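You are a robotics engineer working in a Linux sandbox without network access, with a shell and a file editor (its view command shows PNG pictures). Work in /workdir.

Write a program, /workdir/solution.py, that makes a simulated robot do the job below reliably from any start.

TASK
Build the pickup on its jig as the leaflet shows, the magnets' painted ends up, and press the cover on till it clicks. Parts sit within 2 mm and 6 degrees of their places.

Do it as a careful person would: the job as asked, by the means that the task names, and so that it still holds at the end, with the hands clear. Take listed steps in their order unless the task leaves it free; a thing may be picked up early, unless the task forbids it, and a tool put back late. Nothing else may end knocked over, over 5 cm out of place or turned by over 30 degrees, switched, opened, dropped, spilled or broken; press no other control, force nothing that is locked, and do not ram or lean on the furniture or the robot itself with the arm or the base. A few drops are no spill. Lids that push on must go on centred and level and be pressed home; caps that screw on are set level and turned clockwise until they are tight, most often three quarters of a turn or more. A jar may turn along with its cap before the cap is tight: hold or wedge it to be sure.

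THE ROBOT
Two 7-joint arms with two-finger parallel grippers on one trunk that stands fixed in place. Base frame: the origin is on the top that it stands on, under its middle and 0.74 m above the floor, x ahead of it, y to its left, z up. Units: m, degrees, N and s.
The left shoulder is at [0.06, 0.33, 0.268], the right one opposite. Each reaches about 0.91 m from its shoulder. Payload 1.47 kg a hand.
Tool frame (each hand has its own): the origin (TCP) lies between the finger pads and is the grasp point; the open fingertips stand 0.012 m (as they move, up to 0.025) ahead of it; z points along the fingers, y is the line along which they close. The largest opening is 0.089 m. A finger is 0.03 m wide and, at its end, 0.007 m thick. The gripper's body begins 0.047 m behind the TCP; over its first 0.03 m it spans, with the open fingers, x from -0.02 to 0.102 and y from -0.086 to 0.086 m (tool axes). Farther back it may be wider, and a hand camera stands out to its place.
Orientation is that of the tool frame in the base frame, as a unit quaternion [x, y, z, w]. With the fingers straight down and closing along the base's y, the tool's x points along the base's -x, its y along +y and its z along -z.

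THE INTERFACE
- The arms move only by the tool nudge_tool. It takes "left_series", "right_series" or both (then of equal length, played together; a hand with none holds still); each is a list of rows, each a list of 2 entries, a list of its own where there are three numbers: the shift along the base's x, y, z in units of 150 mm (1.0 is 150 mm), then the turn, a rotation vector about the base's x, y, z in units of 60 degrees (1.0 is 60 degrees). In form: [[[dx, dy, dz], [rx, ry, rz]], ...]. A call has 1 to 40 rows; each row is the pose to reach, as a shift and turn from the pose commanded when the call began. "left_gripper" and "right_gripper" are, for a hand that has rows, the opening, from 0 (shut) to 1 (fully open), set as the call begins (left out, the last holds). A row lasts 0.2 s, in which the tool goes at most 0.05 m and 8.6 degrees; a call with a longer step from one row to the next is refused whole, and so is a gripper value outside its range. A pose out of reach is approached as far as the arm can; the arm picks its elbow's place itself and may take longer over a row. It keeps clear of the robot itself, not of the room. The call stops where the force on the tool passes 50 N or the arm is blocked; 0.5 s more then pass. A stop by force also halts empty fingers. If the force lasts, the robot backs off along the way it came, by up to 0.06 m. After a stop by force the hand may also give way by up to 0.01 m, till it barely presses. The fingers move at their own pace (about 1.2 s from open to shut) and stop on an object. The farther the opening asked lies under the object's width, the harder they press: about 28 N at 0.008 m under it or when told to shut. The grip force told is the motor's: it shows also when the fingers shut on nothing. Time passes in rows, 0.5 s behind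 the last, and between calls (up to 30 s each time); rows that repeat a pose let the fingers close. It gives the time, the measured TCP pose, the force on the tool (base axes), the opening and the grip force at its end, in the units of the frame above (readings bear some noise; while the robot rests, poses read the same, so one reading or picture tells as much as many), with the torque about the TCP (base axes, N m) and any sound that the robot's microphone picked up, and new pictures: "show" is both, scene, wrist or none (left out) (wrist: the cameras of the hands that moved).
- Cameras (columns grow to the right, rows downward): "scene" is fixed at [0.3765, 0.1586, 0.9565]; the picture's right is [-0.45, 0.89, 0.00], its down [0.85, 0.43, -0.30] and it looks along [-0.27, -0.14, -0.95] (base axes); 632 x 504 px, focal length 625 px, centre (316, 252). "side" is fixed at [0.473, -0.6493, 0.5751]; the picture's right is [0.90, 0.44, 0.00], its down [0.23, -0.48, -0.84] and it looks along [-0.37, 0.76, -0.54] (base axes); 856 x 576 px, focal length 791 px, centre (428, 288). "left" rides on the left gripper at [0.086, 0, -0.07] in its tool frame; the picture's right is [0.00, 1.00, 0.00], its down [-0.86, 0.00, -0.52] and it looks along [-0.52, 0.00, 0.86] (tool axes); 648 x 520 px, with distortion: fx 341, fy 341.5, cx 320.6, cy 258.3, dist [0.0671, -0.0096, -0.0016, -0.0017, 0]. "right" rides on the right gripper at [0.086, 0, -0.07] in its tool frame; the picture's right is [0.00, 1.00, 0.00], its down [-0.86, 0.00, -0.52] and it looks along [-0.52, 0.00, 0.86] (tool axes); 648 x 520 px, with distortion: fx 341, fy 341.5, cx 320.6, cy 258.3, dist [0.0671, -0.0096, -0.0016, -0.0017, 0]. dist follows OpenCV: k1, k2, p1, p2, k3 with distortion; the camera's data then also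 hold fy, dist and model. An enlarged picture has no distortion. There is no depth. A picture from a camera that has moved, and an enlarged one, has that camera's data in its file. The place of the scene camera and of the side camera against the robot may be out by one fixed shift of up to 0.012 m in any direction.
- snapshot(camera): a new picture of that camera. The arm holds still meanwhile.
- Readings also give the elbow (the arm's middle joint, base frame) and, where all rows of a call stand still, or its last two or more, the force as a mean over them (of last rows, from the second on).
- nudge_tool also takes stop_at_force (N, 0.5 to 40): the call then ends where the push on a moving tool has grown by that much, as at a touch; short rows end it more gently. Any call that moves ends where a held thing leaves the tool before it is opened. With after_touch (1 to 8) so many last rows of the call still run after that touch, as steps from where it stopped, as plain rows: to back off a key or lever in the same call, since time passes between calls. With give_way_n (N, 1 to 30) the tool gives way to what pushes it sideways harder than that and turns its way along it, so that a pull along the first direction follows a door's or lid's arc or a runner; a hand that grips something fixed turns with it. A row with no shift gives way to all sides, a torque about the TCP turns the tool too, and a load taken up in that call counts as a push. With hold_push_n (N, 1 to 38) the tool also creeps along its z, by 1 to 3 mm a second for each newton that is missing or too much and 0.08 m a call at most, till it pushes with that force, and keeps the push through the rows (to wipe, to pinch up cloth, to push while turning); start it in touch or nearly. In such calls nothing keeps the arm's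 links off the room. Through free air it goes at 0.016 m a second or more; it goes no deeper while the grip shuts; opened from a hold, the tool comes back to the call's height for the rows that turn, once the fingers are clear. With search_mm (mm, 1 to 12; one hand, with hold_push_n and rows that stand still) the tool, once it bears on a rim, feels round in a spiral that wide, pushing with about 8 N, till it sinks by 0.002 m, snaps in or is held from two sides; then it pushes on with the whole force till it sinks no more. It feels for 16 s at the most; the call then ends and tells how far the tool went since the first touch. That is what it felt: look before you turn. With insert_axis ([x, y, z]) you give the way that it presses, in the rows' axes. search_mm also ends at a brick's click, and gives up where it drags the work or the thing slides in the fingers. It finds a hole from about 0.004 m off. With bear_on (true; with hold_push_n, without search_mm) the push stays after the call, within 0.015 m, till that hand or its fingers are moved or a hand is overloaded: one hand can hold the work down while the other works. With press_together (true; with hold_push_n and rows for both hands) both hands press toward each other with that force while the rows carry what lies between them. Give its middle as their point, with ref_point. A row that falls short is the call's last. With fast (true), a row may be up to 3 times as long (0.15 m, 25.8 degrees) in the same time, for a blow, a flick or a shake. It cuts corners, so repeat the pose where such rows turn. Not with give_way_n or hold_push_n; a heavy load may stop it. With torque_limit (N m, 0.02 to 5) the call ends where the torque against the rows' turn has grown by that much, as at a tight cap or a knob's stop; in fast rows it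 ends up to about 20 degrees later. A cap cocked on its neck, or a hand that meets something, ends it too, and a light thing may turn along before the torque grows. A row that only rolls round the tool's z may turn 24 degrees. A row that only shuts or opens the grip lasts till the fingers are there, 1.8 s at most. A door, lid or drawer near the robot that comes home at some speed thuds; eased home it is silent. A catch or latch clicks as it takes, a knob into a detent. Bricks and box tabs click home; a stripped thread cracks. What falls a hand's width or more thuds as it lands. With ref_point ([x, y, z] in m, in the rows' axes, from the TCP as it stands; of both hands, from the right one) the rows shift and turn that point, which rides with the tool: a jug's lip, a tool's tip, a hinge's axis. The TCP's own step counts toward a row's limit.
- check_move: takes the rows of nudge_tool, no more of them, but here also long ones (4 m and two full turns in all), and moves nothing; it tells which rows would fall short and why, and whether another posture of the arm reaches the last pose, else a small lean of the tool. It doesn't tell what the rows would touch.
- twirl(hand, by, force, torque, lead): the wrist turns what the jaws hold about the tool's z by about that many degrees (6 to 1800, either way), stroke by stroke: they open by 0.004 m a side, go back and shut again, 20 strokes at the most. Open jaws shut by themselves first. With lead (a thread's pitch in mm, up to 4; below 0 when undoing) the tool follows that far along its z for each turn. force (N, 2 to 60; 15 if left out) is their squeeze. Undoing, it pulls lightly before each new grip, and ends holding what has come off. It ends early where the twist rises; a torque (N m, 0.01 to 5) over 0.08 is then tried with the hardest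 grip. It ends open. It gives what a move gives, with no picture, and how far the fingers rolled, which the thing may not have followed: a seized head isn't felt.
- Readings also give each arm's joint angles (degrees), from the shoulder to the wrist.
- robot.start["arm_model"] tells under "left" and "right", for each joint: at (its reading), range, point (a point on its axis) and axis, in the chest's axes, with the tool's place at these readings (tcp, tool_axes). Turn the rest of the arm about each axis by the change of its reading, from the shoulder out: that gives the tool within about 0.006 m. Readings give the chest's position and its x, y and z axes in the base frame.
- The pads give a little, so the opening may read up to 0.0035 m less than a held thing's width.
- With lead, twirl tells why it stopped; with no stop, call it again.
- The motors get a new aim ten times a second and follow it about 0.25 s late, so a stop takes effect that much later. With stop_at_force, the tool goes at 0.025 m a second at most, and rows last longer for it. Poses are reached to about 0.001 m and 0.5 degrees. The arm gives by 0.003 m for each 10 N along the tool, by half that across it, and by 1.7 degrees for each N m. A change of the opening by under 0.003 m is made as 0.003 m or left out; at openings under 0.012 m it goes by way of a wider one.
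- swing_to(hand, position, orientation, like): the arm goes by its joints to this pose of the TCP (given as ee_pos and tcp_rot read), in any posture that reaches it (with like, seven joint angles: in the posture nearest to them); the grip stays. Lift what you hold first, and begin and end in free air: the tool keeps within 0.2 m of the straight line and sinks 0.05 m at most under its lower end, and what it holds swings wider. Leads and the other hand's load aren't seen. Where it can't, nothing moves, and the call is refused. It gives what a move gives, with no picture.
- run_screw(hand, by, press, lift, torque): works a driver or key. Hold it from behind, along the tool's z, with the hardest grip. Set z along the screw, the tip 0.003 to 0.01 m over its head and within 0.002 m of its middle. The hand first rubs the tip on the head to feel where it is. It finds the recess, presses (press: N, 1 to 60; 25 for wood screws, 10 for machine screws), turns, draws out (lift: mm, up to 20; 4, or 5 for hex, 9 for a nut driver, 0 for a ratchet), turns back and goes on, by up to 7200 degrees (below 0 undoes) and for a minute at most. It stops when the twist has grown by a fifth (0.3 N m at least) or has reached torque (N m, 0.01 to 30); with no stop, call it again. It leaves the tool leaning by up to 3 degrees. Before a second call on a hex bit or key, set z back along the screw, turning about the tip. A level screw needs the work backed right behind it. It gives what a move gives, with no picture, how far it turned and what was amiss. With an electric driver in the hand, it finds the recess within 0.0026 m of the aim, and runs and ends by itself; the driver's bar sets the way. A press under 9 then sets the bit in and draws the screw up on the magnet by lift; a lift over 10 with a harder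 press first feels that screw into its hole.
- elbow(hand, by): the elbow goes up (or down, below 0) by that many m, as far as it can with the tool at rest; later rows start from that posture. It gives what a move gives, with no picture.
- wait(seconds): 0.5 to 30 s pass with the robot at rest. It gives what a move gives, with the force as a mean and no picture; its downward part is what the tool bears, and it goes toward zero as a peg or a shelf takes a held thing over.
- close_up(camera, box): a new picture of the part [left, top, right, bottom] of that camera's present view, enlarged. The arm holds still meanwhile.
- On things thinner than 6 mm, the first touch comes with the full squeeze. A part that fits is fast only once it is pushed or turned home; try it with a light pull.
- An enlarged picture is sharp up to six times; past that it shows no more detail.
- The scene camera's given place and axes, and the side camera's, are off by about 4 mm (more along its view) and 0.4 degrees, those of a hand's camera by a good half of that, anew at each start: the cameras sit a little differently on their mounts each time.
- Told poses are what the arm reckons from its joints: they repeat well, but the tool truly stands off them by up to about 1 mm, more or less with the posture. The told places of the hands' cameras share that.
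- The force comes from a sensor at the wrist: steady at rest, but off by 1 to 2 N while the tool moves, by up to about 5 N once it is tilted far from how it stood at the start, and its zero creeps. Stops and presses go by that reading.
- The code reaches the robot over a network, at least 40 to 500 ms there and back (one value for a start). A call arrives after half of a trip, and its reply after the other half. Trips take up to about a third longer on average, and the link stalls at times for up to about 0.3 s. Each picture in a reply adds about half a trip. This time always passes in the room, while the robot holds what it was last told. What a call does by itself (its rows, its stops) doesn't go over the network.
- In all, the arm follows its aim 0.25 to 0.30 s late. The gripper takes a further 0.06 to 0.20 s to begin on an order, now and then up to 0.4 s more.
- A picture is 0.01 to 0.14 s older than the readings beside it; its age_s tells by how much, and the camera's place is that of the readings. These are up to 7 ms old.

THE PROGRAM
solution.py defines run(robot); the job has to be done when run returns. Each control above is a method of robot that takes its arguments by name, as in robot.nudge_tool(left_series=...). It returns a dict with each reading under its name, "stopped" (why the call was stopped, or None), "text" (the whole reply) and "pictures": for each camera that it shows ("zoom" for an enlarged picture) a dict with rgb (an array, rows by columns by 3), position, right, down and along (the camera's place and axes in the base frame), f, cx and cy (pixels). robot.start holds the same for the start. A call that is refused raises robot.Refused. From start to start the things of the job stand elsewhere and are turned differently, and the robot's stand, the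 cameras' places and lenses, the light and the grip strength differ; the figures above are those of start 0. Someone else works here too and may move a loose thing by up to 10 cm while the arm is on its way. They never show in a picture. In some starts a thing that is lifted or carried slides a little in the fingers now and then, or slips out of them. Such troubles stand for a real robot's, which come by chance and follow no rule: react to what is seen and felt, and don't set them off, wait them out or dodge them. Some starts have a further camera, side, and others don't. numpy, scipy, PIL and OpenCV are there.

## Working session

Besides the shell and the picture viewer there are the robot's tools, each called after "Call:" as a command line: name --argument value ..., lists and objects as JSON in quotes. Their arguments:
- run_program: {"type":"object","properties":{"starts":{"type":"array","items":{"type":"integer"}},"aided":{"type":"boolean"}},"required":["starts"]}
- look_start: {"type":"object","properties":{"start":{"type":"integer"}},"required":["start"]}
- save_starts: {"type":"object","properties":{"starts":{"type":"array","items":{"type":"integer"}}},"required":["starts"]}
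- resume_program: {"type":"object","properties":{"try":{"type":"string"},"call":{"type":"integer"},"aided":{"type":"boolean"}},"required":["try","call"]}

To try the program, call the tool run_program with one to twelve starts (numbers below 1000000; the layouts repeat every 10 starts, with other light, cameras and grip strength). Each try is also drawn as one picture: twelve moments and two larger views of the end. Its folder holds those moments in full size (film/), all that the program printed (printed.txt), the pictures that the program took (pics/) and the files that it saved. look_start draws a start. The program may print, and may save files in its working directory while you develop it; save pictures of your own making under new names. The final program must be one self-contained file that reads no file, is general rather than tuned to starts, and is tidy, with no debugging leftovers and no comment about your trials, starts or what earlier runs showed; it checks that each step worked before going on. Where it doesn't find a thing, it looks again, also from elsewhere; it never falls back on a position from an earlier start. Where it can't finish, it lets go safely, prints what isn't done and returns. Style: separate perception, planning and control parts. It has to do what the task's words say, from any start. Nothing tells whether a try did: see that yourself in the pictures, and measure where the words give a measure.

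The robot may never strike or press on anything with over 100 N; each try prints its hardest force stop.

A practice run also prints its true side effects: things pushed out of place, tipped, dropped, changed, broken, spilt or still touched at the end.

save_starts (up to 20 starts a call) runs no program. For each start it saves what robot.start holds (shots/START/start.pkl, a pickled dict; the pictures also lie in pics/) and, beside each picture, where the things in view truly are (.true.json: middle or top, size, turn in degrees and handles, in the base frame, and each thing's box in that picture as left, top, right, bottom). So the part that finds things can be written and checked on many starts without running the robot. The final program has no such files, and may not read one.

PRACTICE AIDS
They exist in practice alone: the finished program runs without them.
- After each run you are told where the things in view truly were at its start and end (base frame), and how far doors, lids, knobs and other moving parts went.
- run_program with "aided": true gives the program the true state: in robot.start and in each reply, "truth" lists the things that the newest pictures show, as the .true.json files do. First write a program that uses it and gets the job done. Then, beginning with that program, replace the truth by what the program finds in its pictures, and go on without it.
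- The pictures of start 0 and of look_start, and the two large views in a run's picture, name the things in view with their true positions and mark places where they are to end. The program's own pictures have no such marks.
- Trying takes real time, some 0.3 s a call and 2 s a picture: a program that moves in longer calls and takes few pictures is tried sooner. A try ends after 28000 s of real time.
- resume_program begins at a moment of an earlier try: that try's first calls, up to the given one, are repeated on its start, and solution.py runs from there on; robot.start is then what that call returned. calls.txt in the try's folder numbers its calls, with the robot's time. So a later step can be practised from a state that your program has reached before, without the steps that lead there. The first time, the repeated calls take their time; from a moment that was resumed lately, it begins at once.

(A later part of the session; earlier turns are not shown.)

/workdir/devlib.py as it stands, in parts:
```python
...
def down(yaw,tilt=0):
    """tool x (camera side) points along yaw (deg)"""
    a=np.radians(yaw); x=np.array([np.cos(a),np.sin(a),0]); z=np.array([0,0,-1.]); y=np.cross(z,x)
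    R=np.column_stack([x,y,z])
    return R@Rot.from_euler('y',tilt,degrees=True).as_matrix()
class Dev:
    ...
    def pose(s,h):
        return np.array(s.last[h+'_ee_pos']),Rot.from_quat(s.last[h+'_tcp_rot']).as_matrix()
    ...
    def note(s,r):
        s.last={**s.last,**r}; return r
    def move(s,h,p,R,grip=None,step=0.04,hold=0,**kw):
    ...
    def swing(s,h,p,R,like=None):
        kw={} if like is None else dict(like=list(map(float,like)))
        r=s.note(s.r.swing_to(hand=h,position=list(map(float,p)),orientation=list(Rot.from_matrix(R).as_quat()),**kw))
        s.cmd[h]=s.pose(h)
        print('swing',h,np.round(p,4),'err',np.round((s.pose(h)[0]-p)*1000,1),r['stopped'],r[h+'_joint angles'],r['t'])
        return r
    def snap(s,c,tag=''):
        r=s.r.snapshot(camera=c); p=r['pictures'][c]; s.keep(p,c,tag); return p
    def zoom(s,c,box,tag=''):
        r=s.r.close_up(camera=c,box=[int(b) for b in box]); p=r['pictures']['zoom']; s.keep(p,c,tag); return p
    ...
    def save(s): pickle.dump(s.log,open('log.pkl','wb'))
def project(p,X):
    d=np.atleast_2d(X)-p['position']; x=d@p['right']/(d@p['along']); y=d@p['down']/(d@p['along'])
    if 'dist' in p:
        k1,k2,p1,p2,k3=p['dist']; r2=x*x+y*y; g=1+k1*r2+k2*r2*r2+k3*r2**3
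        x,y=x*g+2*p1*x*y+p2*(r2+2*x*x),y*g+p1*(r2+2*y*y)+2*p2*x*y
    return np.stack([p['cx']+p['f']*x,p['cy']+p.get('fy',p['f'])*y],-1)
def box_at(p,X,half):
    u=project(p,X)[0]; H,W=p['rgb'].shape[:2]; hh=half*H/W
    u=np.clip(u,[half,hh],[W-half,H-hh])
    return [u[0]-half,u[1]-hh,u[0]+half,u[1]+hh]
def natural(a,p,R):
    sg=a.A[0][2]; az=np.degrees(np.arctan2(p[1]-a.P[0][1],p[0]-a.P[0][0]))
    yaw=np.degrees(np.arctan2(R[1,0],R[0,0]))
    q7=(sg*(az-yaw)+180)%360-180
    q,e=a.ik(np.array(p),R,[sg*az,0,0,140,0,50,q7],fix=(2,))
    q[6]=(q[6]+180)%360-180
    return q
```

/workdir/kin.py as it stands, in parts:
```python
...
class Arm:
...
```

View /workdir/pics/a.png

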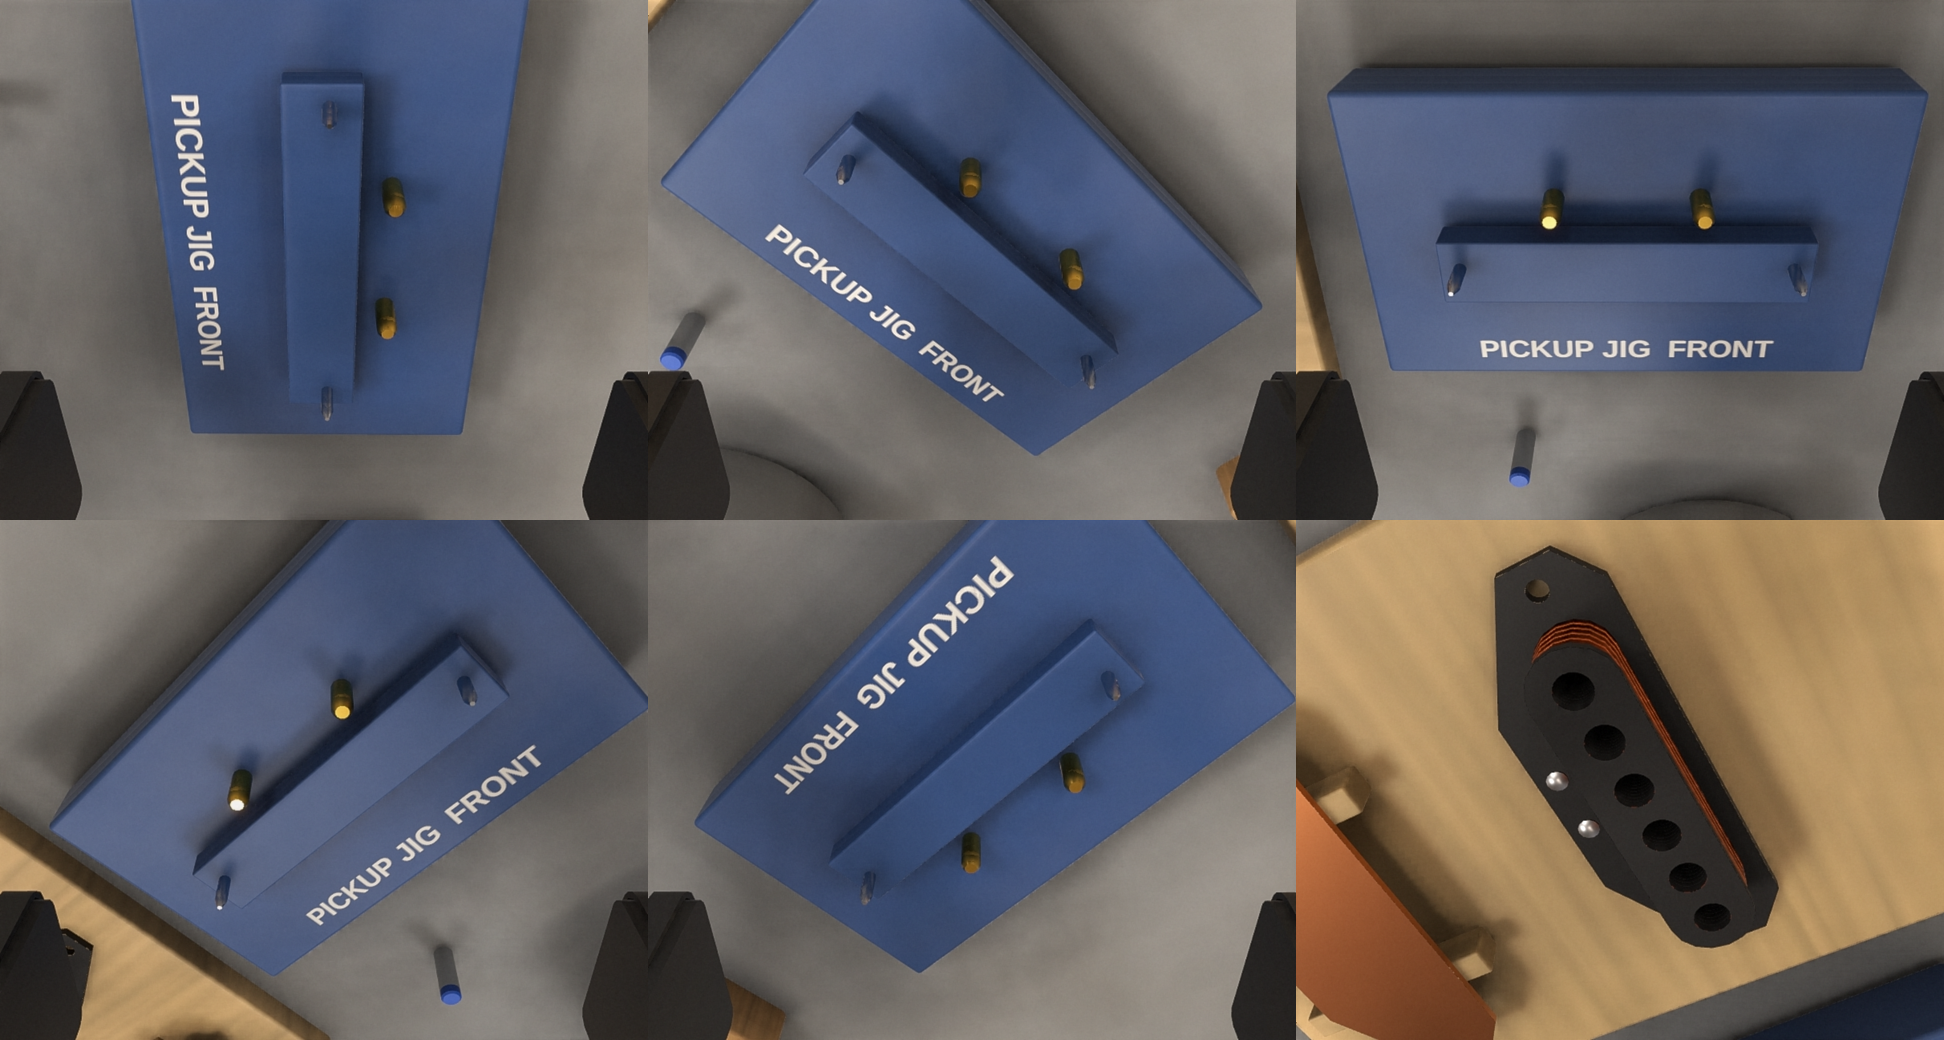

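View /workdir/pics/b.png

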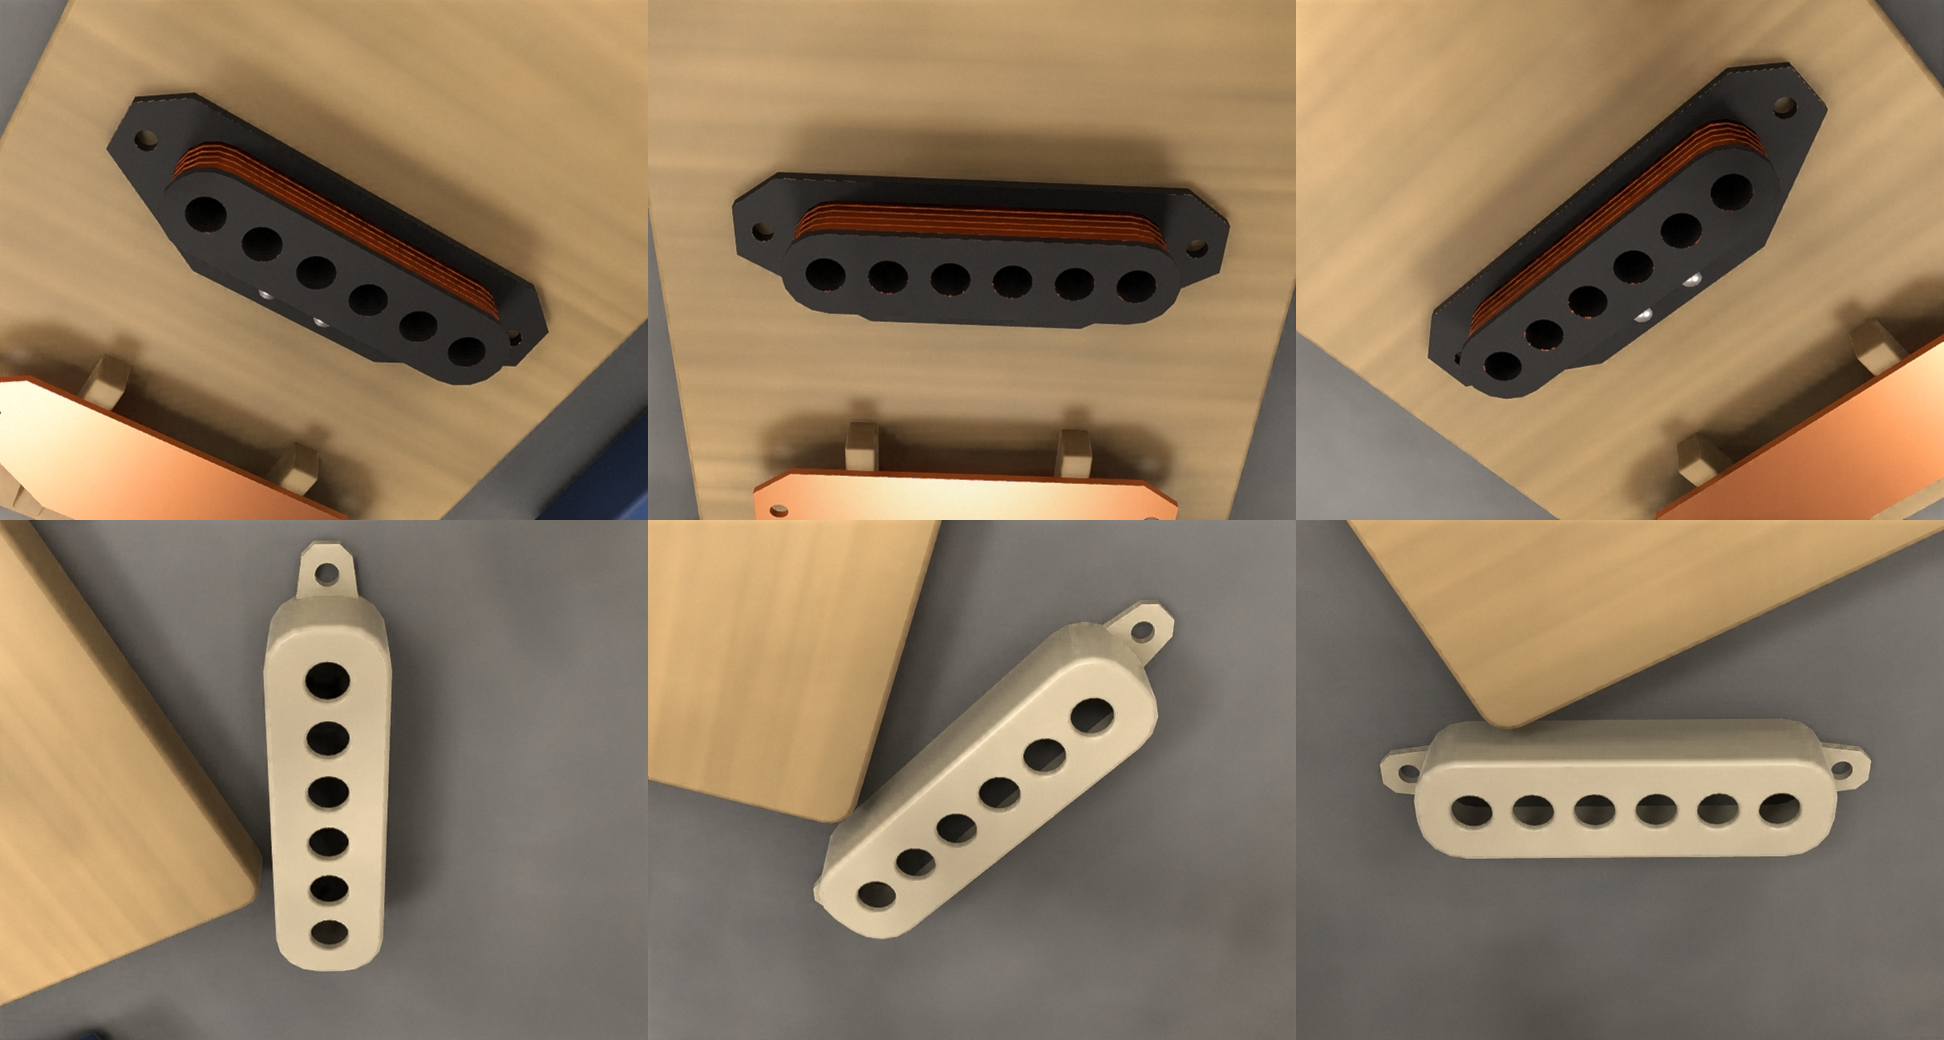

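View /workdir/pics/c.png

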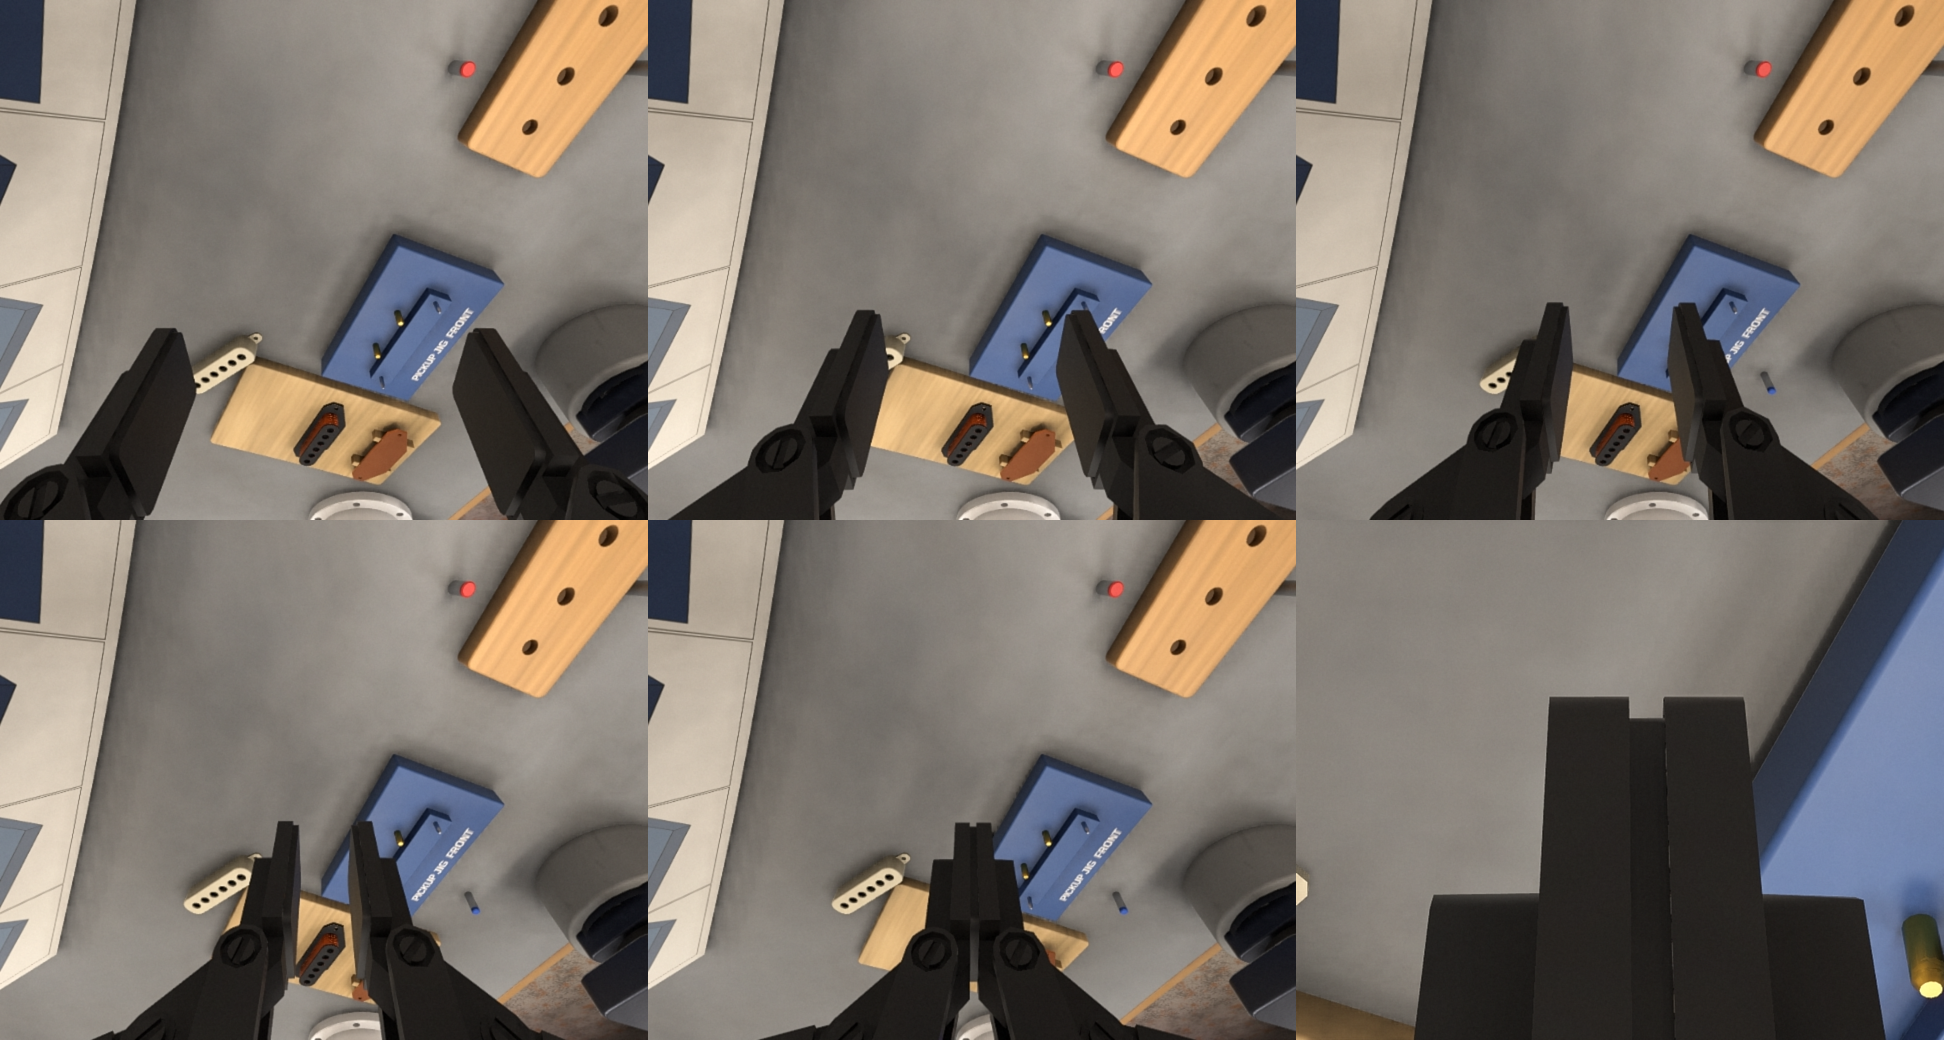

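```bash
cd /workdir; cat > fit0.py <<'E'
import numpy as np, pickle, cv2
from scipy.spatial.transform import Rotation as Rot
from scipy.optimize import least_squares
from scipy.ndimage import map_coordinates
from devlib import project
np.set_printoptions(precision=3,suppress=True,linewidth=150)
def corr(p,h):
    C=np.column_stack([p['right'],p['down'],p['along']]); C=Rot.from_matrix(C).as_matrix()
    C2=C@Rot.from_rotvec(h[3:]*np.pi/180).as_matrix()
    return dict(p,position=p['position']+C@h[:3]*1e-3,right=C2[:,0],down=C2[:,1],along=C2[:,2])
def seg(a,b,n):
    a,b=np.array(a,float),np.array(b,float); t=(np.arange(n)+.5)/n*0.9+0.05
    return a+t[:,None]*(b-a),np.tile((b-a)/np.linalg.norm(b-a),(n,1))
def poly(P,z,n=12):
    S=[seg([*P[i],z],[*P[(i+1)%len(P)],z],n) for i in range(len(P))]
    return np.vstack([s[0] for s in S]),np.vstack([s[1] for s in S])
def circ(x,y,z,r,n=16,a0=0,a1=360):
    t=np.radians(a0+(np.arange(n)+.5)/n*(a1-a0))
    return np.c_[x+r*np.cos(t),y+r*np.sin(t),np.full(n,z)],np.c_[-np.sin(t),np.cos(t),np.zeros(n)]
def rect(l,w,y=0): return np.array([[-l/2,y-w/2],[l/2,y-w/2],[l/2,y+w/2],[-l/2,y+w/2]])
def stadium(l,w,n=8):
    t=np.linspace(-np.pi/2,np.pi/2,n); c=l/2-w/2
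    a=np.c_[c+w/2*np.cos(t),w/2*np.sin(t)]; return np.vstack([a,-a])
def hidden(X,cam,prisms,eps=0.25):
    out=np.zeros(len(X),bool)
    for P,z0,z1 in prisms:
        e=np.roll(P,-1,0)-P; n=np.c_[e[:,1],-e[:,0]]; n/=np.linalg.norm(n,axis=1)[:,None]
        N=np.vstack([np.c_[n,np.zeros(len(n))],[0,0,1],[0,0,-1]]); b=np.r_[(n*P).sum(1),z1,-z0]-eps
        a=b-X@N.T; d=(cam-X)@N.T
        with np.errstate(all='ignore'): t=a/d
        lo=np.where(d<0,t,0).max(1); hi=np.where(d>0,t,1).min(1)
        out|=(np.maximum(lo,0)<np.minimum(hi,1))
    return out
def place(X,pose):
    R=Rot.from_euler('z',pose[3],degrees=True).as_matrix(); return (X@R.T+pose[:3])*1e-3,R
def measure(img,u,n,rng):
    s=np.arange(-rng-1,rng+1.01,0.5); t=np.c_[-n[:,1],n[:,0]]
    prof=0
    for k in(-1,0,1):
        P=u[:,None]+s[None,:,None]*n[:,None]+k*t[:,None]
        prof=prof+cv2.remap(img,P[...,0].astype('f4')-.5,P[...,1].astype('f4')-.5,cv2.INTER_LINEAR,borderMode=cv2.BORDER_REPLICATE)/3
    g=np.linalg.norm(prof[:,2:]-prof[:,:-2],axis=2); s=s[1:-1]
    i=(g*np.exp(-0.5*(s/rng)**2))[:,1:-1].argmax(1)+1; r=np.arange(len(u))
    a,b,c=g[r,i-1],g[r,i],g[r,i+1]; ok=(b>=a)&(b>=c)
    return s[i]+0.5*np.clip(0.5*(a-c)/(a-2*b+c-1e-9),-1,1),b*ok
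def run_fit(groups,par,free,rngs,thr=0.06):
    """groups: list of (pics, model(par)->(X,T,prisms), posekey)"""
    def get(v):
        q={k:np.array(x,float) for k,x in par.items()}; i=0
        for k in free:
            n=q[k].size; q[k]=v[i:i+n].reshape(q[k].shape); i+=n
        return q
    v=np.concatenate([np.ravel(par[k]) for k in free]).astype(float); v0=v.copy()
    for rng in rngs:
        q=get(v); obs=[]
        for gi,(pics,model,pk) in enumerate(groups):
            X,T,pr=model(q); W,R=place(X,q[pk])
            for p in pics:
                if 'img' not in p: p['img']=cv2.GaussianBlur(np.log(p['rgb'].astype('f4')+12),(0,0),0.7)
                c=corr(p,q['he']); vis=~hidden(X,(c['position']*1e3-q[pk][:3])@R,pr)
                u=project(c,W); t=project(c,W+1e-4*T@R.T)-u; t/=np.linalg.norm(t,axis=1)[:,None]; n=np.c_[-t[:,1],t[:,0]]
                H,Wd=p['rgb'].shape[:2]; vis&=(u[:,0]>4)&(u[:,0]<Wd-4)&(u[:,1]>4)&(u[:,1]<H-4)
                s,g=measure(p['img'],u,n,rng); ok=vis&(g>thr)
                obs.append((gi,p,ok,(u+s[:,None]*n)[ok],n[ok],u,vis))
        def res(v):
            q=get(v); Ws=[place(m(q)[0],q[pk])[0] for _,m,pk in groups]
            return np.concatenate([((project(corr(p,q['he']),Ws[gi][ok])-m)*n).sum(1) for gi,p,ok,m,n,_,_ in obs]+[0.05*(v-v0)])
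        r=least_squares(res,v,loss='cauchy',f_scale=max(0.5,rng/5),max_nfev=12); v=r.x
        print(rng,len(r.fun),np.median(np.abs(r.fun)))
    return get(v),obs
def draw(obs,out,cols=3,sel=None):
    ims=[]
    for k,(gi,p,ok,m,n,u,vis) in enumerate(obs):
        if sel and k not in sel: continue
        im=p['rgb'][...,::-1].copy()
        for x in u[vis]: cv2.circle(im,(int(x[0]*16-8),int(x[1]*16-8)),16,(0,255,0),-1,cv2.LINE_AA,4)
        ims.append(im)
    while len(ims)%cols: ims.append(ims[0]*0)
    cv2.imwrite(out,np.vstack([np.hstack(ims[i:i+cols]) for i in range(0,len(ims),cols)]))
def cat(S): return np.vstack([s[0] for s in S]),np.vstack([s[1] for s in S])
def tri(obs):
    A=np.zeros((3,3));b=np.zeros(3)
    for p,(u,v) in obs:
        d=p['along']+p['right']*(u-p['cx'])/p['f']+p['down']*(v-p['cy'])/p['f']; d/=np.linalg.norm(d); M=np.eye(3)-np.outer(d,d); A+=M;b+=M@p['position']
    return np.linalg.solve(A,b)*1e3
E
python3 -c "
from fit0 import *
L=pickle.load(open('runs/004_start4/log.pkl','rb'))
M=[]
for p in L:
    x,R=p['pose']['right']; C=np.column_stack([p['right'],p['down'],p['along']])
    M.append(np.r_[R.T@(p['position']-x)*1e3,(R.T@C).ravel()])
np.set_printoptions(precision=4)
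print(np.mean(M,0),np.std(M,0))
Z=[p for p in L if 'dist' not in p]; print([(p['tag'],round(p['f'])) for p in Z]); print({k:v for k,v in Z[0].items() if k in('cx','cy','f')})
def T(*o): return tri([(Z[i],(u-648*(i%3),v-520*(i//3))) for i,u,v in o])
print('pin',T((0,329,122),(1,842,181),(2,1450,293),(3,219,906),(4,867,899)))
print('pin',T((0,327,417),(1,1092,385),(2,1804,293),(3,472,701),(4,1118,693)))
print('post',T((0,396,211),(1,972,191),(2,1549,222),(3,237,804)),T((0,388,332),(1,1075,283),(2,1705,222),(3,342,712)))
print('ped',T((0,363,84),(1,856,124),(2,1437,243),(3,195,874)),T((0,281,84),(1,804,174),(2,1444,302)),T((1,1117,353),(2,1817,243),(3,457,645)))
print('base',T((1,662,184),(2,1392,370),(3,274,975)),T((2,1328,95),(3,52,826)))
"

```

```text
[ 85.5274  -0.0456 -70.247   -0.0002  -0.8563  -0.5165   1.      -0.0002  -0.0001  -0.      -0.5165   0.8563] [0.2422 0.2529 0.1398 0.0007 0.0007 0.0012 0.     0.0009 0.0011 0.0013 0.0012 0.0007]
[('jig', 678), ('jig', 678), ('jig', 678), ('jig', 678), ('jig', 676), ('bobbin', 888), ('bobbin', 888), ('bobbin', 888), ('bobbin', 888), ('cover', 888), ('cover', 888), ('cover', 888), ('cover', 888), ('plate', 829), ('plate', 829), ('fing', 1845)]
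{'f': 678.5, 'cx': 324.3, 'cy': 234.7}
pin [168.0229  56.636   58.2015]
pin [171.2078  13.0093  50.548 ]
post [181.3535  45.5221  35.9369] [181.2544  12.7451  35.7616]
ped [173.6716  71.3474  31.8154] [158.3546  71.8241  32.3077] [173.6189 -13.0271  32.4414]
base [128.4712  91.3929  23.7979] [203.8642  92.2022  22.2709]
```

```bash
cd /workdir; cat > fit1.py <<'E'
from fit0 import *
L=pickle.load(open('runs/004_start4/log.pkl','rb'))
Z=[p for p in L if 'dist' not in p]
def T(*o): return tri([(Z[i],(u-648*(i%3),v-520*(i//3))) for i,u,v in o])
print('pin',T((0,329,122),(1,842,181),(2,1450,293),(3,219,906),(4,1118,693)))
print('pin',T((0,327,417),(1,1092,385),(2,1804,293),(3,472,701),(4,867,899)))
def jig(q):
    bl,bw,bh=q['base']; pl,pw,ph,py=q['ped']; qx,qy,qz,qr=q['post']; nx,nz,nr=q['pin']
    S=[poly(rect(bl,bw),bh),poly(rect(pl,pw,py),ph),poly(rect(pl,pw,py),bh)]
    for s in(-1,1): S+=[circ(s*qx,qy,qz,qr),circ(s*nx,q['piny'][0],nz,nr,8)]
    return *cat(S),[(rect(bl,bw),0,bh),(rect(pl,pw,py),bh,ph)]
par=dict(he=[0,0,0,0,0,0],jig=[166,29,4.5,-90],base=[129,79,18],ped=[84,15.5,27.5,0],post=[16.4,15,31.5,1.7],pin=[38,38,0.6],piny=[0])
q,obs=run_fit([(Z[:5],jig,'jig')],par,['he','jig'],[14,10,6])
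print(q)
q,obs=run_fit([(Z[:5],jig,'jig')],q,['he','jig','base','ped','post','pin','piny'],[8,5,3,2])
print(q); draw(obs,'pics/a.png'); pickle.dump(q,open('q1.pkl','wb'))
E
python3 fit1.py
```

```text
pin [167.152  67.794  41.417]
pin [167.351  -8.34   41.527]
14 675 2.618443949034817
10 717 1.691982221468809
6 658 1.4196389152668054
{'he': array([ 9.89 , -6.969, 13.859,  1.036, -3.896,  6.688]), 'jig': array([165.944,  30.433, -14.935, -97.886]), 'base': array([129.,  79.,  18.]), 'ped': array([84. , 15.5, 27.5,  0. ]), 'post': array([16.4, 15. , 31.5,  1.7]), 'pin': array([38. , 38. ,  0.6]), 'piny': array([0.])}
8 701 0.5629794445255636
5 704 0.42489765725154915
3 657 0.3503910258249456
2 597 0.33712542562034287
{'he': array([-0.723, -5.08 ,  9.146,  0.217, -0.206,  0.537]), 'jig': array([166.69 ,  30.139,  -7.284, -90.741]), 'base': array([125.912,  77.279,  20.268]), 'ped': array([84.738, 16.238, 28.518, -1.45 ]), 'post': array([16.482, 14.057, 32.444,  1.498]), 'pin': array([37.792, 38.73 ,  0.48 ]), 'piny': array([0.038])}
```

View /workdir/pics/a.png

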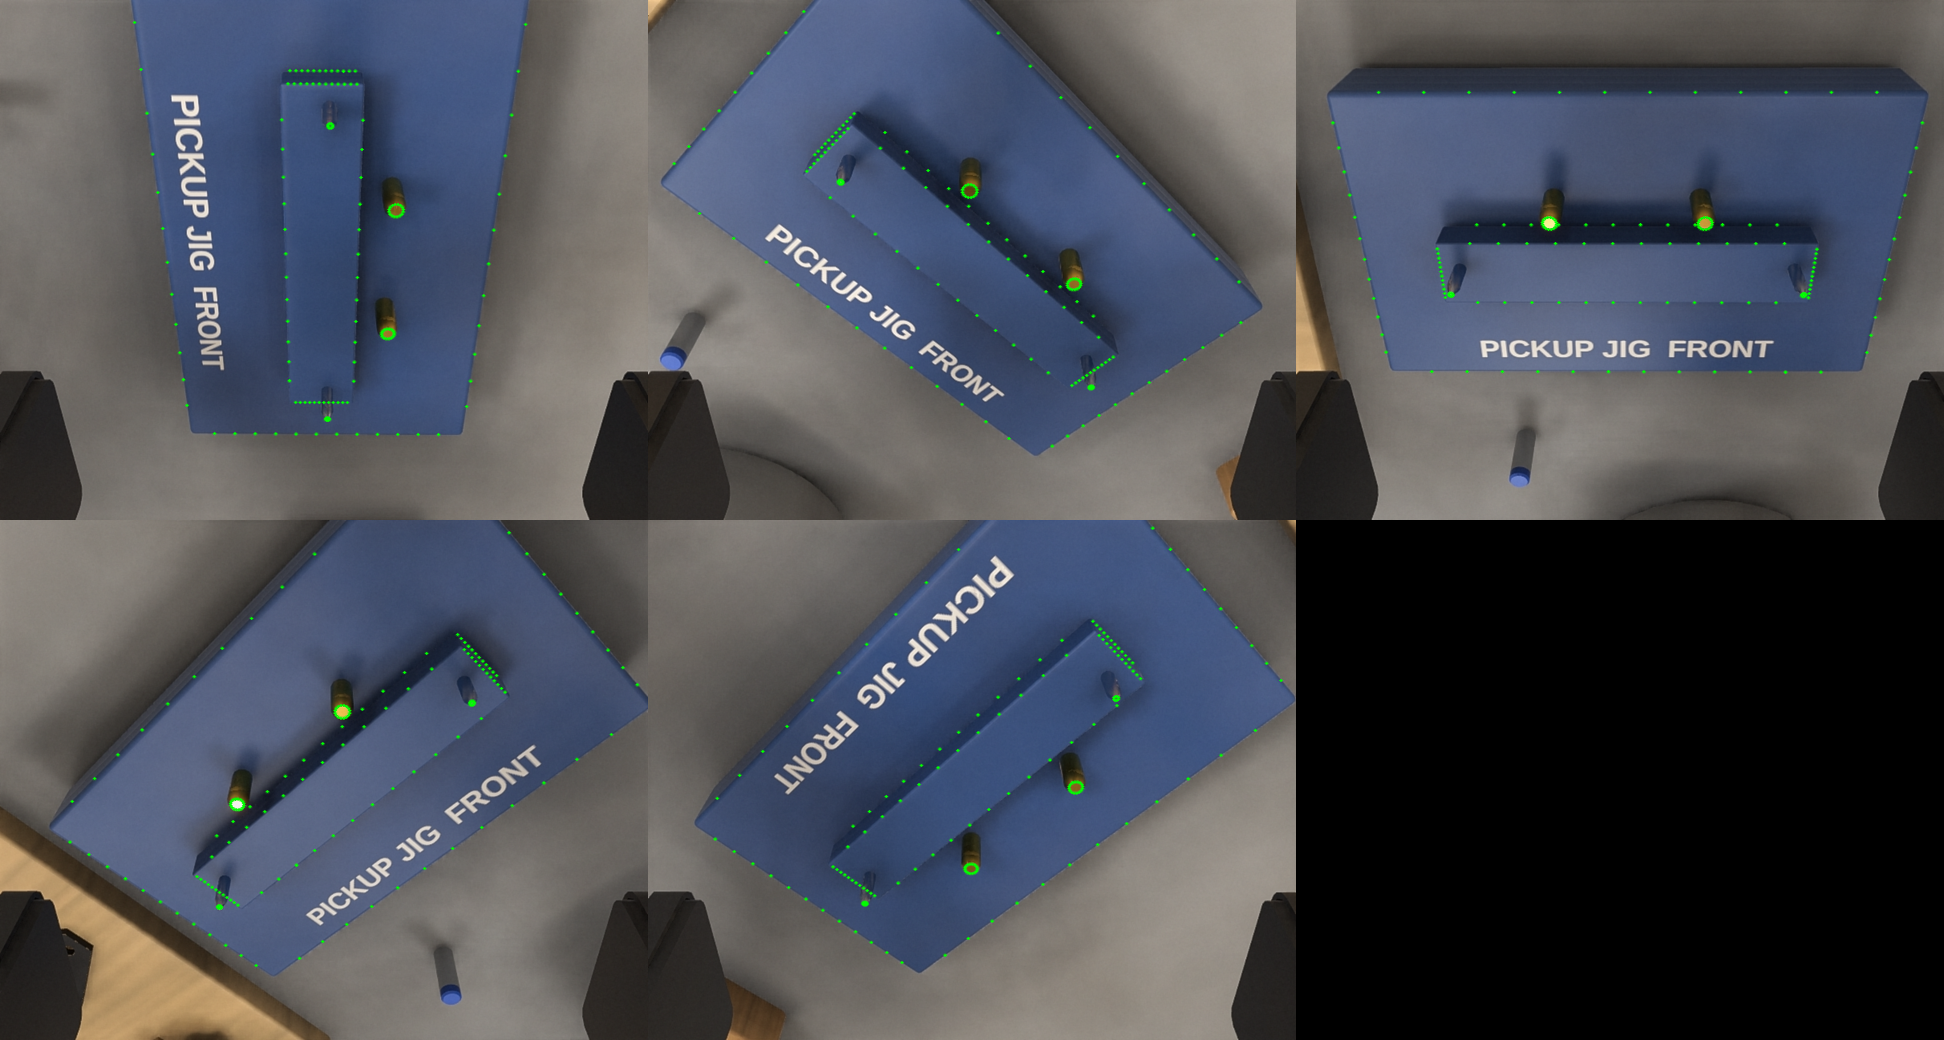

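```bash
cd /workdir; cat >> devlib.py <<'E'
CAM_T=np.array([0.0855,0,-0.0702]); CAM_R=np.array([[0,-0.8563,-0.5165],[1,0,0],[0,-0.5165,0.8563]])
def view_pose(X,yaw,elev,dist,off=-4):
    """camera at azimuth yaw from X, elevation elev, looking off degrees above the fingers' side"""
    R=down(yaw,-(90-elev-31.1-off))
    a,e=np.radians([yaw,elev]); c=X+dist*np.array([np.cos(a)*np.cos(e),np.sin(a)*np.cos(e),np.sin(e)])
    return c-R@CAM_T,R
def shoot(d,h,X,size,tag):
    x,R=d.pose(h); C=R@CAM_R
    p=dict(position=x+R@CAM_T,right=C[:,0],down=C[:,1],along=C[:,2],f=341,cx=320.6,cy=258.3,rgb=np.zeros((520,648)))
    return d.zoom(h,box_at(p,X,max(54,341*size/2/np.linalg.norm(X-p['position']))),tag)
E
cat > exp3.py <<'E'
def run(robot):
    d=Dev(robot); A={h:Arm(robot.start,h) for h in('left','right')}
    h='right'
    d.move('left',[0.36,0.33,0.34],down(180))
    d.move(h,[0.3,-0.15,0.25],down(180))
    def go(p,R,h='right'):
        try: d.swing(h,p,R,natural(A[h],p,R)); return True
        except robot.Refused as e: print('refused',p,str(e)[:200]); return False
    def views(X,tag,V,size):
        X=np.array(X)
        for yaw,el,dist in V:
            p,R=view_pose(X,yaw,el,dist)
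            print(tag,yaw,el,dist,p)
            if go(p,R): d.r.wait(seconds=0.5); d.note(d.r.wait(seconds=0.5)); shoot(d,h,X,size,tag)
    views([0.167,0.03,0.025],'jig',[(90,65,0.24),(90,80,0.16),(0,40,0.18),(0,70,0.17),(45,40,0.2),(-60,45,0.19),(-60,70,0.25)],0.15)
    views([0.108,0.179,0.018],'plate',[(0,70,0.17),(0,45,0.17),(-50,50,0.17),(30,60,0.17),(-60,75,0.17)],0.11)
    views([0.172,0.177,0.017],'bobbin',[(0,35,0.19),(-50,40,0.18),(30,80,0.17)],0.11)
    views([0.284,0.126,0.007],'cover',[(-60,45,0.18),(100,40,0.19),(100,80,0.17)],0.11)
    views([0.082,0.063,0.01],'mag',[(0,45,0.18),(60,45,0.18)],0.04)
    p,R=np.array([0.25,-0.05,0.15]),down(0)
    go(p,R)
    d.move(h,p,R,grip=0,hold=5)
    X=p+[0,0,-0.005]
    for el,dist in((20,0.2),(30,0.3)):
      if go(*view_pose(X,90,el,dist),h='left'):
        d.note(d.r.wait(seconds=0.5)); d.snap('left','hand'); shoot(d,'left',X,0.09,'fingside')
    d.move('left',d.pose('left')[0]+[0,0.05,0.1],d.pose('left')[1])
    d.move(h,[0.27,-0.05,0.04],R)
    for k in range(2):
        d.move(h,[0.27,-0.05,0.01],R,stop_at_force=3,step=0.002)
        print(d.last['text'])
        r=d.note(d.r.wait(seconds=0.5)); print(r[h+'_ee_pos'],r[h+'_force'])
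        d.move(h,[0.27,-0.05,0.035],R)
    d.save()
E
cat kin.py devlib.py exp3.py > solution.py
```

```text
(no output)
```

Call:
run_program --starts '[14]'

```text
start 14: the program ran to its end; ended at 133 s after 94 calls; force stops 0; side effects: none; picture: runs/005_start14/film.png
truly, at the start (base frame, m): copper base plate middle [0.108, 0.179, 0.018], turned -92.0 degrees; wound bobbin middle [0.172, 0.177, 0.017], turned -92.0 degrees; blue-tipped pole magnet middle [0.082, 0.063, 0.01], turned 96.0 degrees; blue-tipped pole magnet middle [0.177, -0.192, 0.02], turned 90.0 degrees; red-tipped pole magnet middle [0.223, -0.13, 0.011], turned 86.0 degrees; red-tipped pole magnet middle [0.142, -0.16, 0.011], turned -116.0 degrees; blue-tipped pole magnet middle [0.212, -0.185, 0.01], turned 80.0 degrees; blue-tipped pole magnet middle [0.22, -0.225, 0.01], turned -120.0 degrees; pickup cover middle [0.284, 0.126, 0.007], turned -119.0 degrees; pickup leaflet middle [0.483, 0.055, 0.133], turned -94.0 degrees; magnet rack middle [0.177, -0.18, 0.009], turned -90.0 degrees; pickup parts board middle [0.171, 0.177, 0.009], turned -92.0 degrees; pickup jig middle [0.167, 0.03, 0.019], turned -90.0 degrees; yellow patch lead middle [0.403, -0.516, 0.003]; blue patch lead middle [0.321, -0.516, 0.003]
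truly, at the end (base frame, m): copper base plate middle [0.108, 0.179, 0.018], turned -92.0 degrees; wound bobbin middle [0.172, 0.177, 0.017], turned -92.0 degrees; blue-tipped pole magnet middle [0.082, 0.063, 0.01], turned 96.0 degrees; blue-tipped pole magnet middle [0.177, -0.192, 0.02], turned 90.0 degrees; red-tipped pole magnet middle [0.223, -0.13, 0.011], turned 86.0 degrees; red-tipped pole magnet middle [0.142, -0.16, 0.011], turned -116.0 degrees; blue-tipped pole magnet middle [0.212, -0.185, 0.01], turned 80.0 degrees; blue-tipped pole magnet middle [0.22, -0.225, 0.01], turned -120.0 degrees; pickup cover middle [0.284, 0.126, 0.007], turned -119.0 degrees; pickup jig middle [0.167, 0.03, 0.019], turned -90.0 degrees; magnet rack middle [0.177, -0.18, 0.009], turned -90.0 degrees; pickup leaflet middle [0.483, 0.055, 0.133], turned -94.0 degrees; pickup parts board middle [0.171, 0.177, 0.009], turned -92.0 degrees
2, -0.3, -0.6]
left_ft_torque: [-0.02, 0.04, -0.02]
left_grip_width: 0.0888
left_gripper_force: 0.0
left_joint angles: [30.1, -57.4, -7.8, 142.7, 23.4, 80.5, 113.9]
left_elbow: [-0.126, 0.4461, 0.4701]
right_ee_pos: [0.2701, -0.0493, 0.0244]
right_tcp_rot: [1.0, 0.0, 0.0, 0.001]
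right_force: [-0.2, -0.3, 0.1]
right_ft_torque: [0.05, -0.02, 0.01]
right_grip_width: 0.0
right_gripper_force: 22.7
right_joint angles: [52.0, 3.6, 1.2, 153.6, -0.4, 22.8, 53.5]
right_elbow: [0.103, -0.2741, 0.5571]
right joints allow a turn about the tool's z of: [120.0, -230.0]
chest position: [-0.0, 0.0001, 0.2678]
chest axes: [[1.0, 0.0, 0.0], [0.0, 1.0, 0.0], [0.0, 0.0, 1.0]]
stopped in row 10 (right hand): the force on the tool changed by as much as was asked; the commanded pose now lies on the row's line, as far along as the tool got
[0.27, -0.0493, 0.0244] [-0.1, -0.3, -0.1]
move right [ 0.27  -0.05   0.035] err [ 0.1 -0.2  0.2] [ 0.   -0.11  0.  ] stop None F [0.2, -0.2, -0.4] w 0.0 22.3 q [51.8, 1.3, 1.3, 153.8, -0.3, 24.9, 53.4] t 128.5
move right [ 0.27 -0.05  0.01] err [ 0.1 -0.3 14.5] [-0.11  0.    0.  ] stop stopped in row 8 (right hand): the force on the tool changed by as much as was asked; the commanded pose now lies on the row's line, as far along as the tool got F [-0.1, -0.6, 0.6] w 0.0 22.6 q [51.7, 3.5, 1.3, 153.8, -0.4, 22.8, 53.5] t 130.8
t: 130.8
left_ee_pos: [0.2498, 0.1495, 0.3823]
left_tcp_rot: [0.68, 0.677, -0.201, 0.199]
left_force: [0.2, -0.5, -0.5]
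left_ft_torque: [0.02, 0.04, -0.02]
left_grip_width: 0.0888
left_gripper_force: 0.1
left_joint angles: [30.1, -57.4, -7.8, 142.7, 23.4, 80.5, 113.9]
left_elbow: [-0.126, 0.4461, 0.4701]
right_ee_pos: [0.2701, -0.0503, 0.0245]
right_tcp_rot: [1.0, 0.0, 0.0, 0.001]
right_force: [-0.1, -0.6, 0.6]
right_ft_torque: [0.05, 0.01, 0.02]
right_grip_width: 0.0
right_gripper_force: 22.6
right_joint angles: [51.7, 3.5, 1.3, 153.8, -0.4, 22.8, 53.5]
right_elbow: [0.103, -0.274, 0.557]
right joints allow a turn about the tool's z of: [120.0, -230.0]
chest position: [-0.0, 0.0001, 0.2678]
chest axes: [[1.0, 0.0, 0.0], [0.0, 1.0, 0.0], [0.0, 0.0, 1.0]]
stopped in row 8 (right hand): the force on the tool changed by as much as was asked; the commanded pose now lies on the row's line, as far along as the tool got
[0.2702, -0.0502, 0.0245] [-0.1, -0.5, 0.2]
move right [ 0.27  -0.05   0.035] err [-0.1 -0.4 -0.4] [ 0.   -0.11  0.  ] stop None F [-0.3, -0.3, -0.4] w 0.0 23.2 q [51.7, 1.4, 1.5, 153.8, -0.3, 24.8, 53.4] t 133.3
```

```bash
cd /workdir/runs/005_start14; grep -E "refused|swing" printed.txt | cut -c1-150 | head -30; python3 -c "
import pickle,cv2,numpy as np
L=pickle.load(open('log.pkl','rb')); print([(i,p['tag']) for i,p in enumerate(L)])
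def m(ix,o):
    ims=[L[i]['rgb'][...,::-1] for i in ix]; cv2.imwrite(o,np.vstack([np.hstack(ims[i:i+3]) for i in range(0,len(ims),3)]))
m([2,7,12,-4,-3,-5],'../../pics/a.png')
"
```

```text
swing right [0.167  0.0486 0.1692] err [-0.7 -0.1 -0.1] None [74.0, -11.7, 0.0, 140.2, 0.6, 49.4, -16.4] 6.4
swing right [ 0.167  -0.0033  0.0903] err [ 0.3 -0.4  0.1] None [72.6, -17.1, -0.3, 166.6, 19.6, 15.1, -36.2] 11.3
swing right [0.1988 0.03   0.1093] err [ 0.7  0.1 -0.1] None [57.9, 3.2, 1.2, 134.1, 23.2, 57.0, 44.0] 17.1
swing right [0.149  0.03   0.1045] err [-0.1 -0.1 -0.1] None [76.4, -7.7, 2.5, 148.6, -10.5, 38.2, 87.2] 22.3
swing right [0.2003 0.0633 0.1222] err [ 0.7  0.1 -0.2] None [66.9, 14.3, -1.0, 115.8, 8.8, 71.4, 16.7] 27.9
swing right [0.1827 0.0028 0.1188] err [ 0.2 -0.7 -0.4] None [62.4, -17.4, 2.2, 157.7, 29.2, 32.7, 100.9] 33.8
swing right [0.1717 0.0219 0.1797] err [-0.5  0.1  0.4] None [71.7, -12.2, 3.3, 137.3, -4.8, 60.0, 137.4] 38.8
refused [0.08997587 0.179      0.09751812] it found no way there; nothing moved
swing right [0.1253 0.179  0.0977] err [ 0.4 -0.6 -0.1] None [74.0, 20.8, 2.4, 112.8, 21.2, 52.7, 62.4] 44.8
swing right [0.1146 0.1711 0.0989] err [ 0.2 -0.1  0.3] None [80.0, 12.2, 1.4, 127.6, 17.4, 32.6, 117.2] 50.2
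swing right [0.1046 0.177  0.0994] err [ 0.3 -0.2 -0.1] None [80.8, 17.9, 3.5, 116.3, 1.8, 47.4, 53.0] 55.8
refused [0.095557   0.20055191 0.09564462] it found no way there; nothing moved
swing right [0.2192 0.177  0.1039] err [-0.7  0.7  0.9] None [61.5, 29.2, 1.6, 99.4, 26.2, 67.1, 49.2] 60.8
swing right [0.1924 0.1526 0.1013] err [-0.4  0.2 -0.3] None [70.0, 11.3, -0.4, 129.5, 38.5, 33.3, 88.1] 65.9
swing right [0.1447 0.1612 0.0922] err [-0.2 -0.  -0.1] None [85.1, 11.9, -1.6, 129.9, -27.1, 30.5, 75.7] 71.4
swing right [0.2962 0.1049 0.0938] err [ 0.3  0.3 -0.1] None [58.0, 12.2, -0.9, 128.6, 29.5, 34.3, 93.5] 76.8
swing right [0.2771 0.1649 0.0977] err [-0.4  0.  -0.6] None [70.5, 37.7, 0.7, 84.5, -11.6, 78.5, -24.4] 83.3
swing right [0.2895 0.0949 0.0822] err [-0.4 -0.5  0.4] None [57.3, 9.7, 2.7, 136.0, 27.2, 23.3, -64.1] 88.7
swing right [0.1063 0.063  0.0968] err [ 0.2 -0.1 -0.1] None [70.5, 1.7, 5.3, 138.9, 23.8, 46.4, 58.3] 95.4
swing right [0.0942 0.0841 0.0968] err [ 0.3 -0.1 -0.2] None [77.9, 12.9, 4.3, 122.2, 6.5, 61.8, 18.3] 100.5
swing right [ 0.25 -0.05  0.15] err [-0.1 -0.6  0.1] None [54.4, -19.5, 1.4, 150.2, 0.6, 49.2, 55.5] 105.6
swing left [0.25   0.0275 0.2202] err [-0.4  0.2 -0.2] None [45.9, -41.8, 1.9, 165.6, 56.0, 35.2, 96.2] 113.9
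swing left [0.25   0.0999 0.2825] err [ 0.6 -0.5  0.3] None [33.2, -55.3, -1.1, 158.6, 30.6, 61.3, 111.0] 117.9
[(0, 'jig'), (1, 'jig'), (2, 'jig'), (3, 'jig'), (4, 'jig'), (5, 'jig'), (6, 'jig'), (7, 'plate'), (8, 'plate'), (9, 'plate'), (10, 'bobbin'), (11, 'bobbin'), (12, 'bobbin'), (13, 'cover'), (14, 'cover'), (15, 'cover'), (16, 'mag'), (17, 'mag'), (18, 'hand'), (19, 'fingside'), (20, 'hand'), (21, 'fingside')]
```

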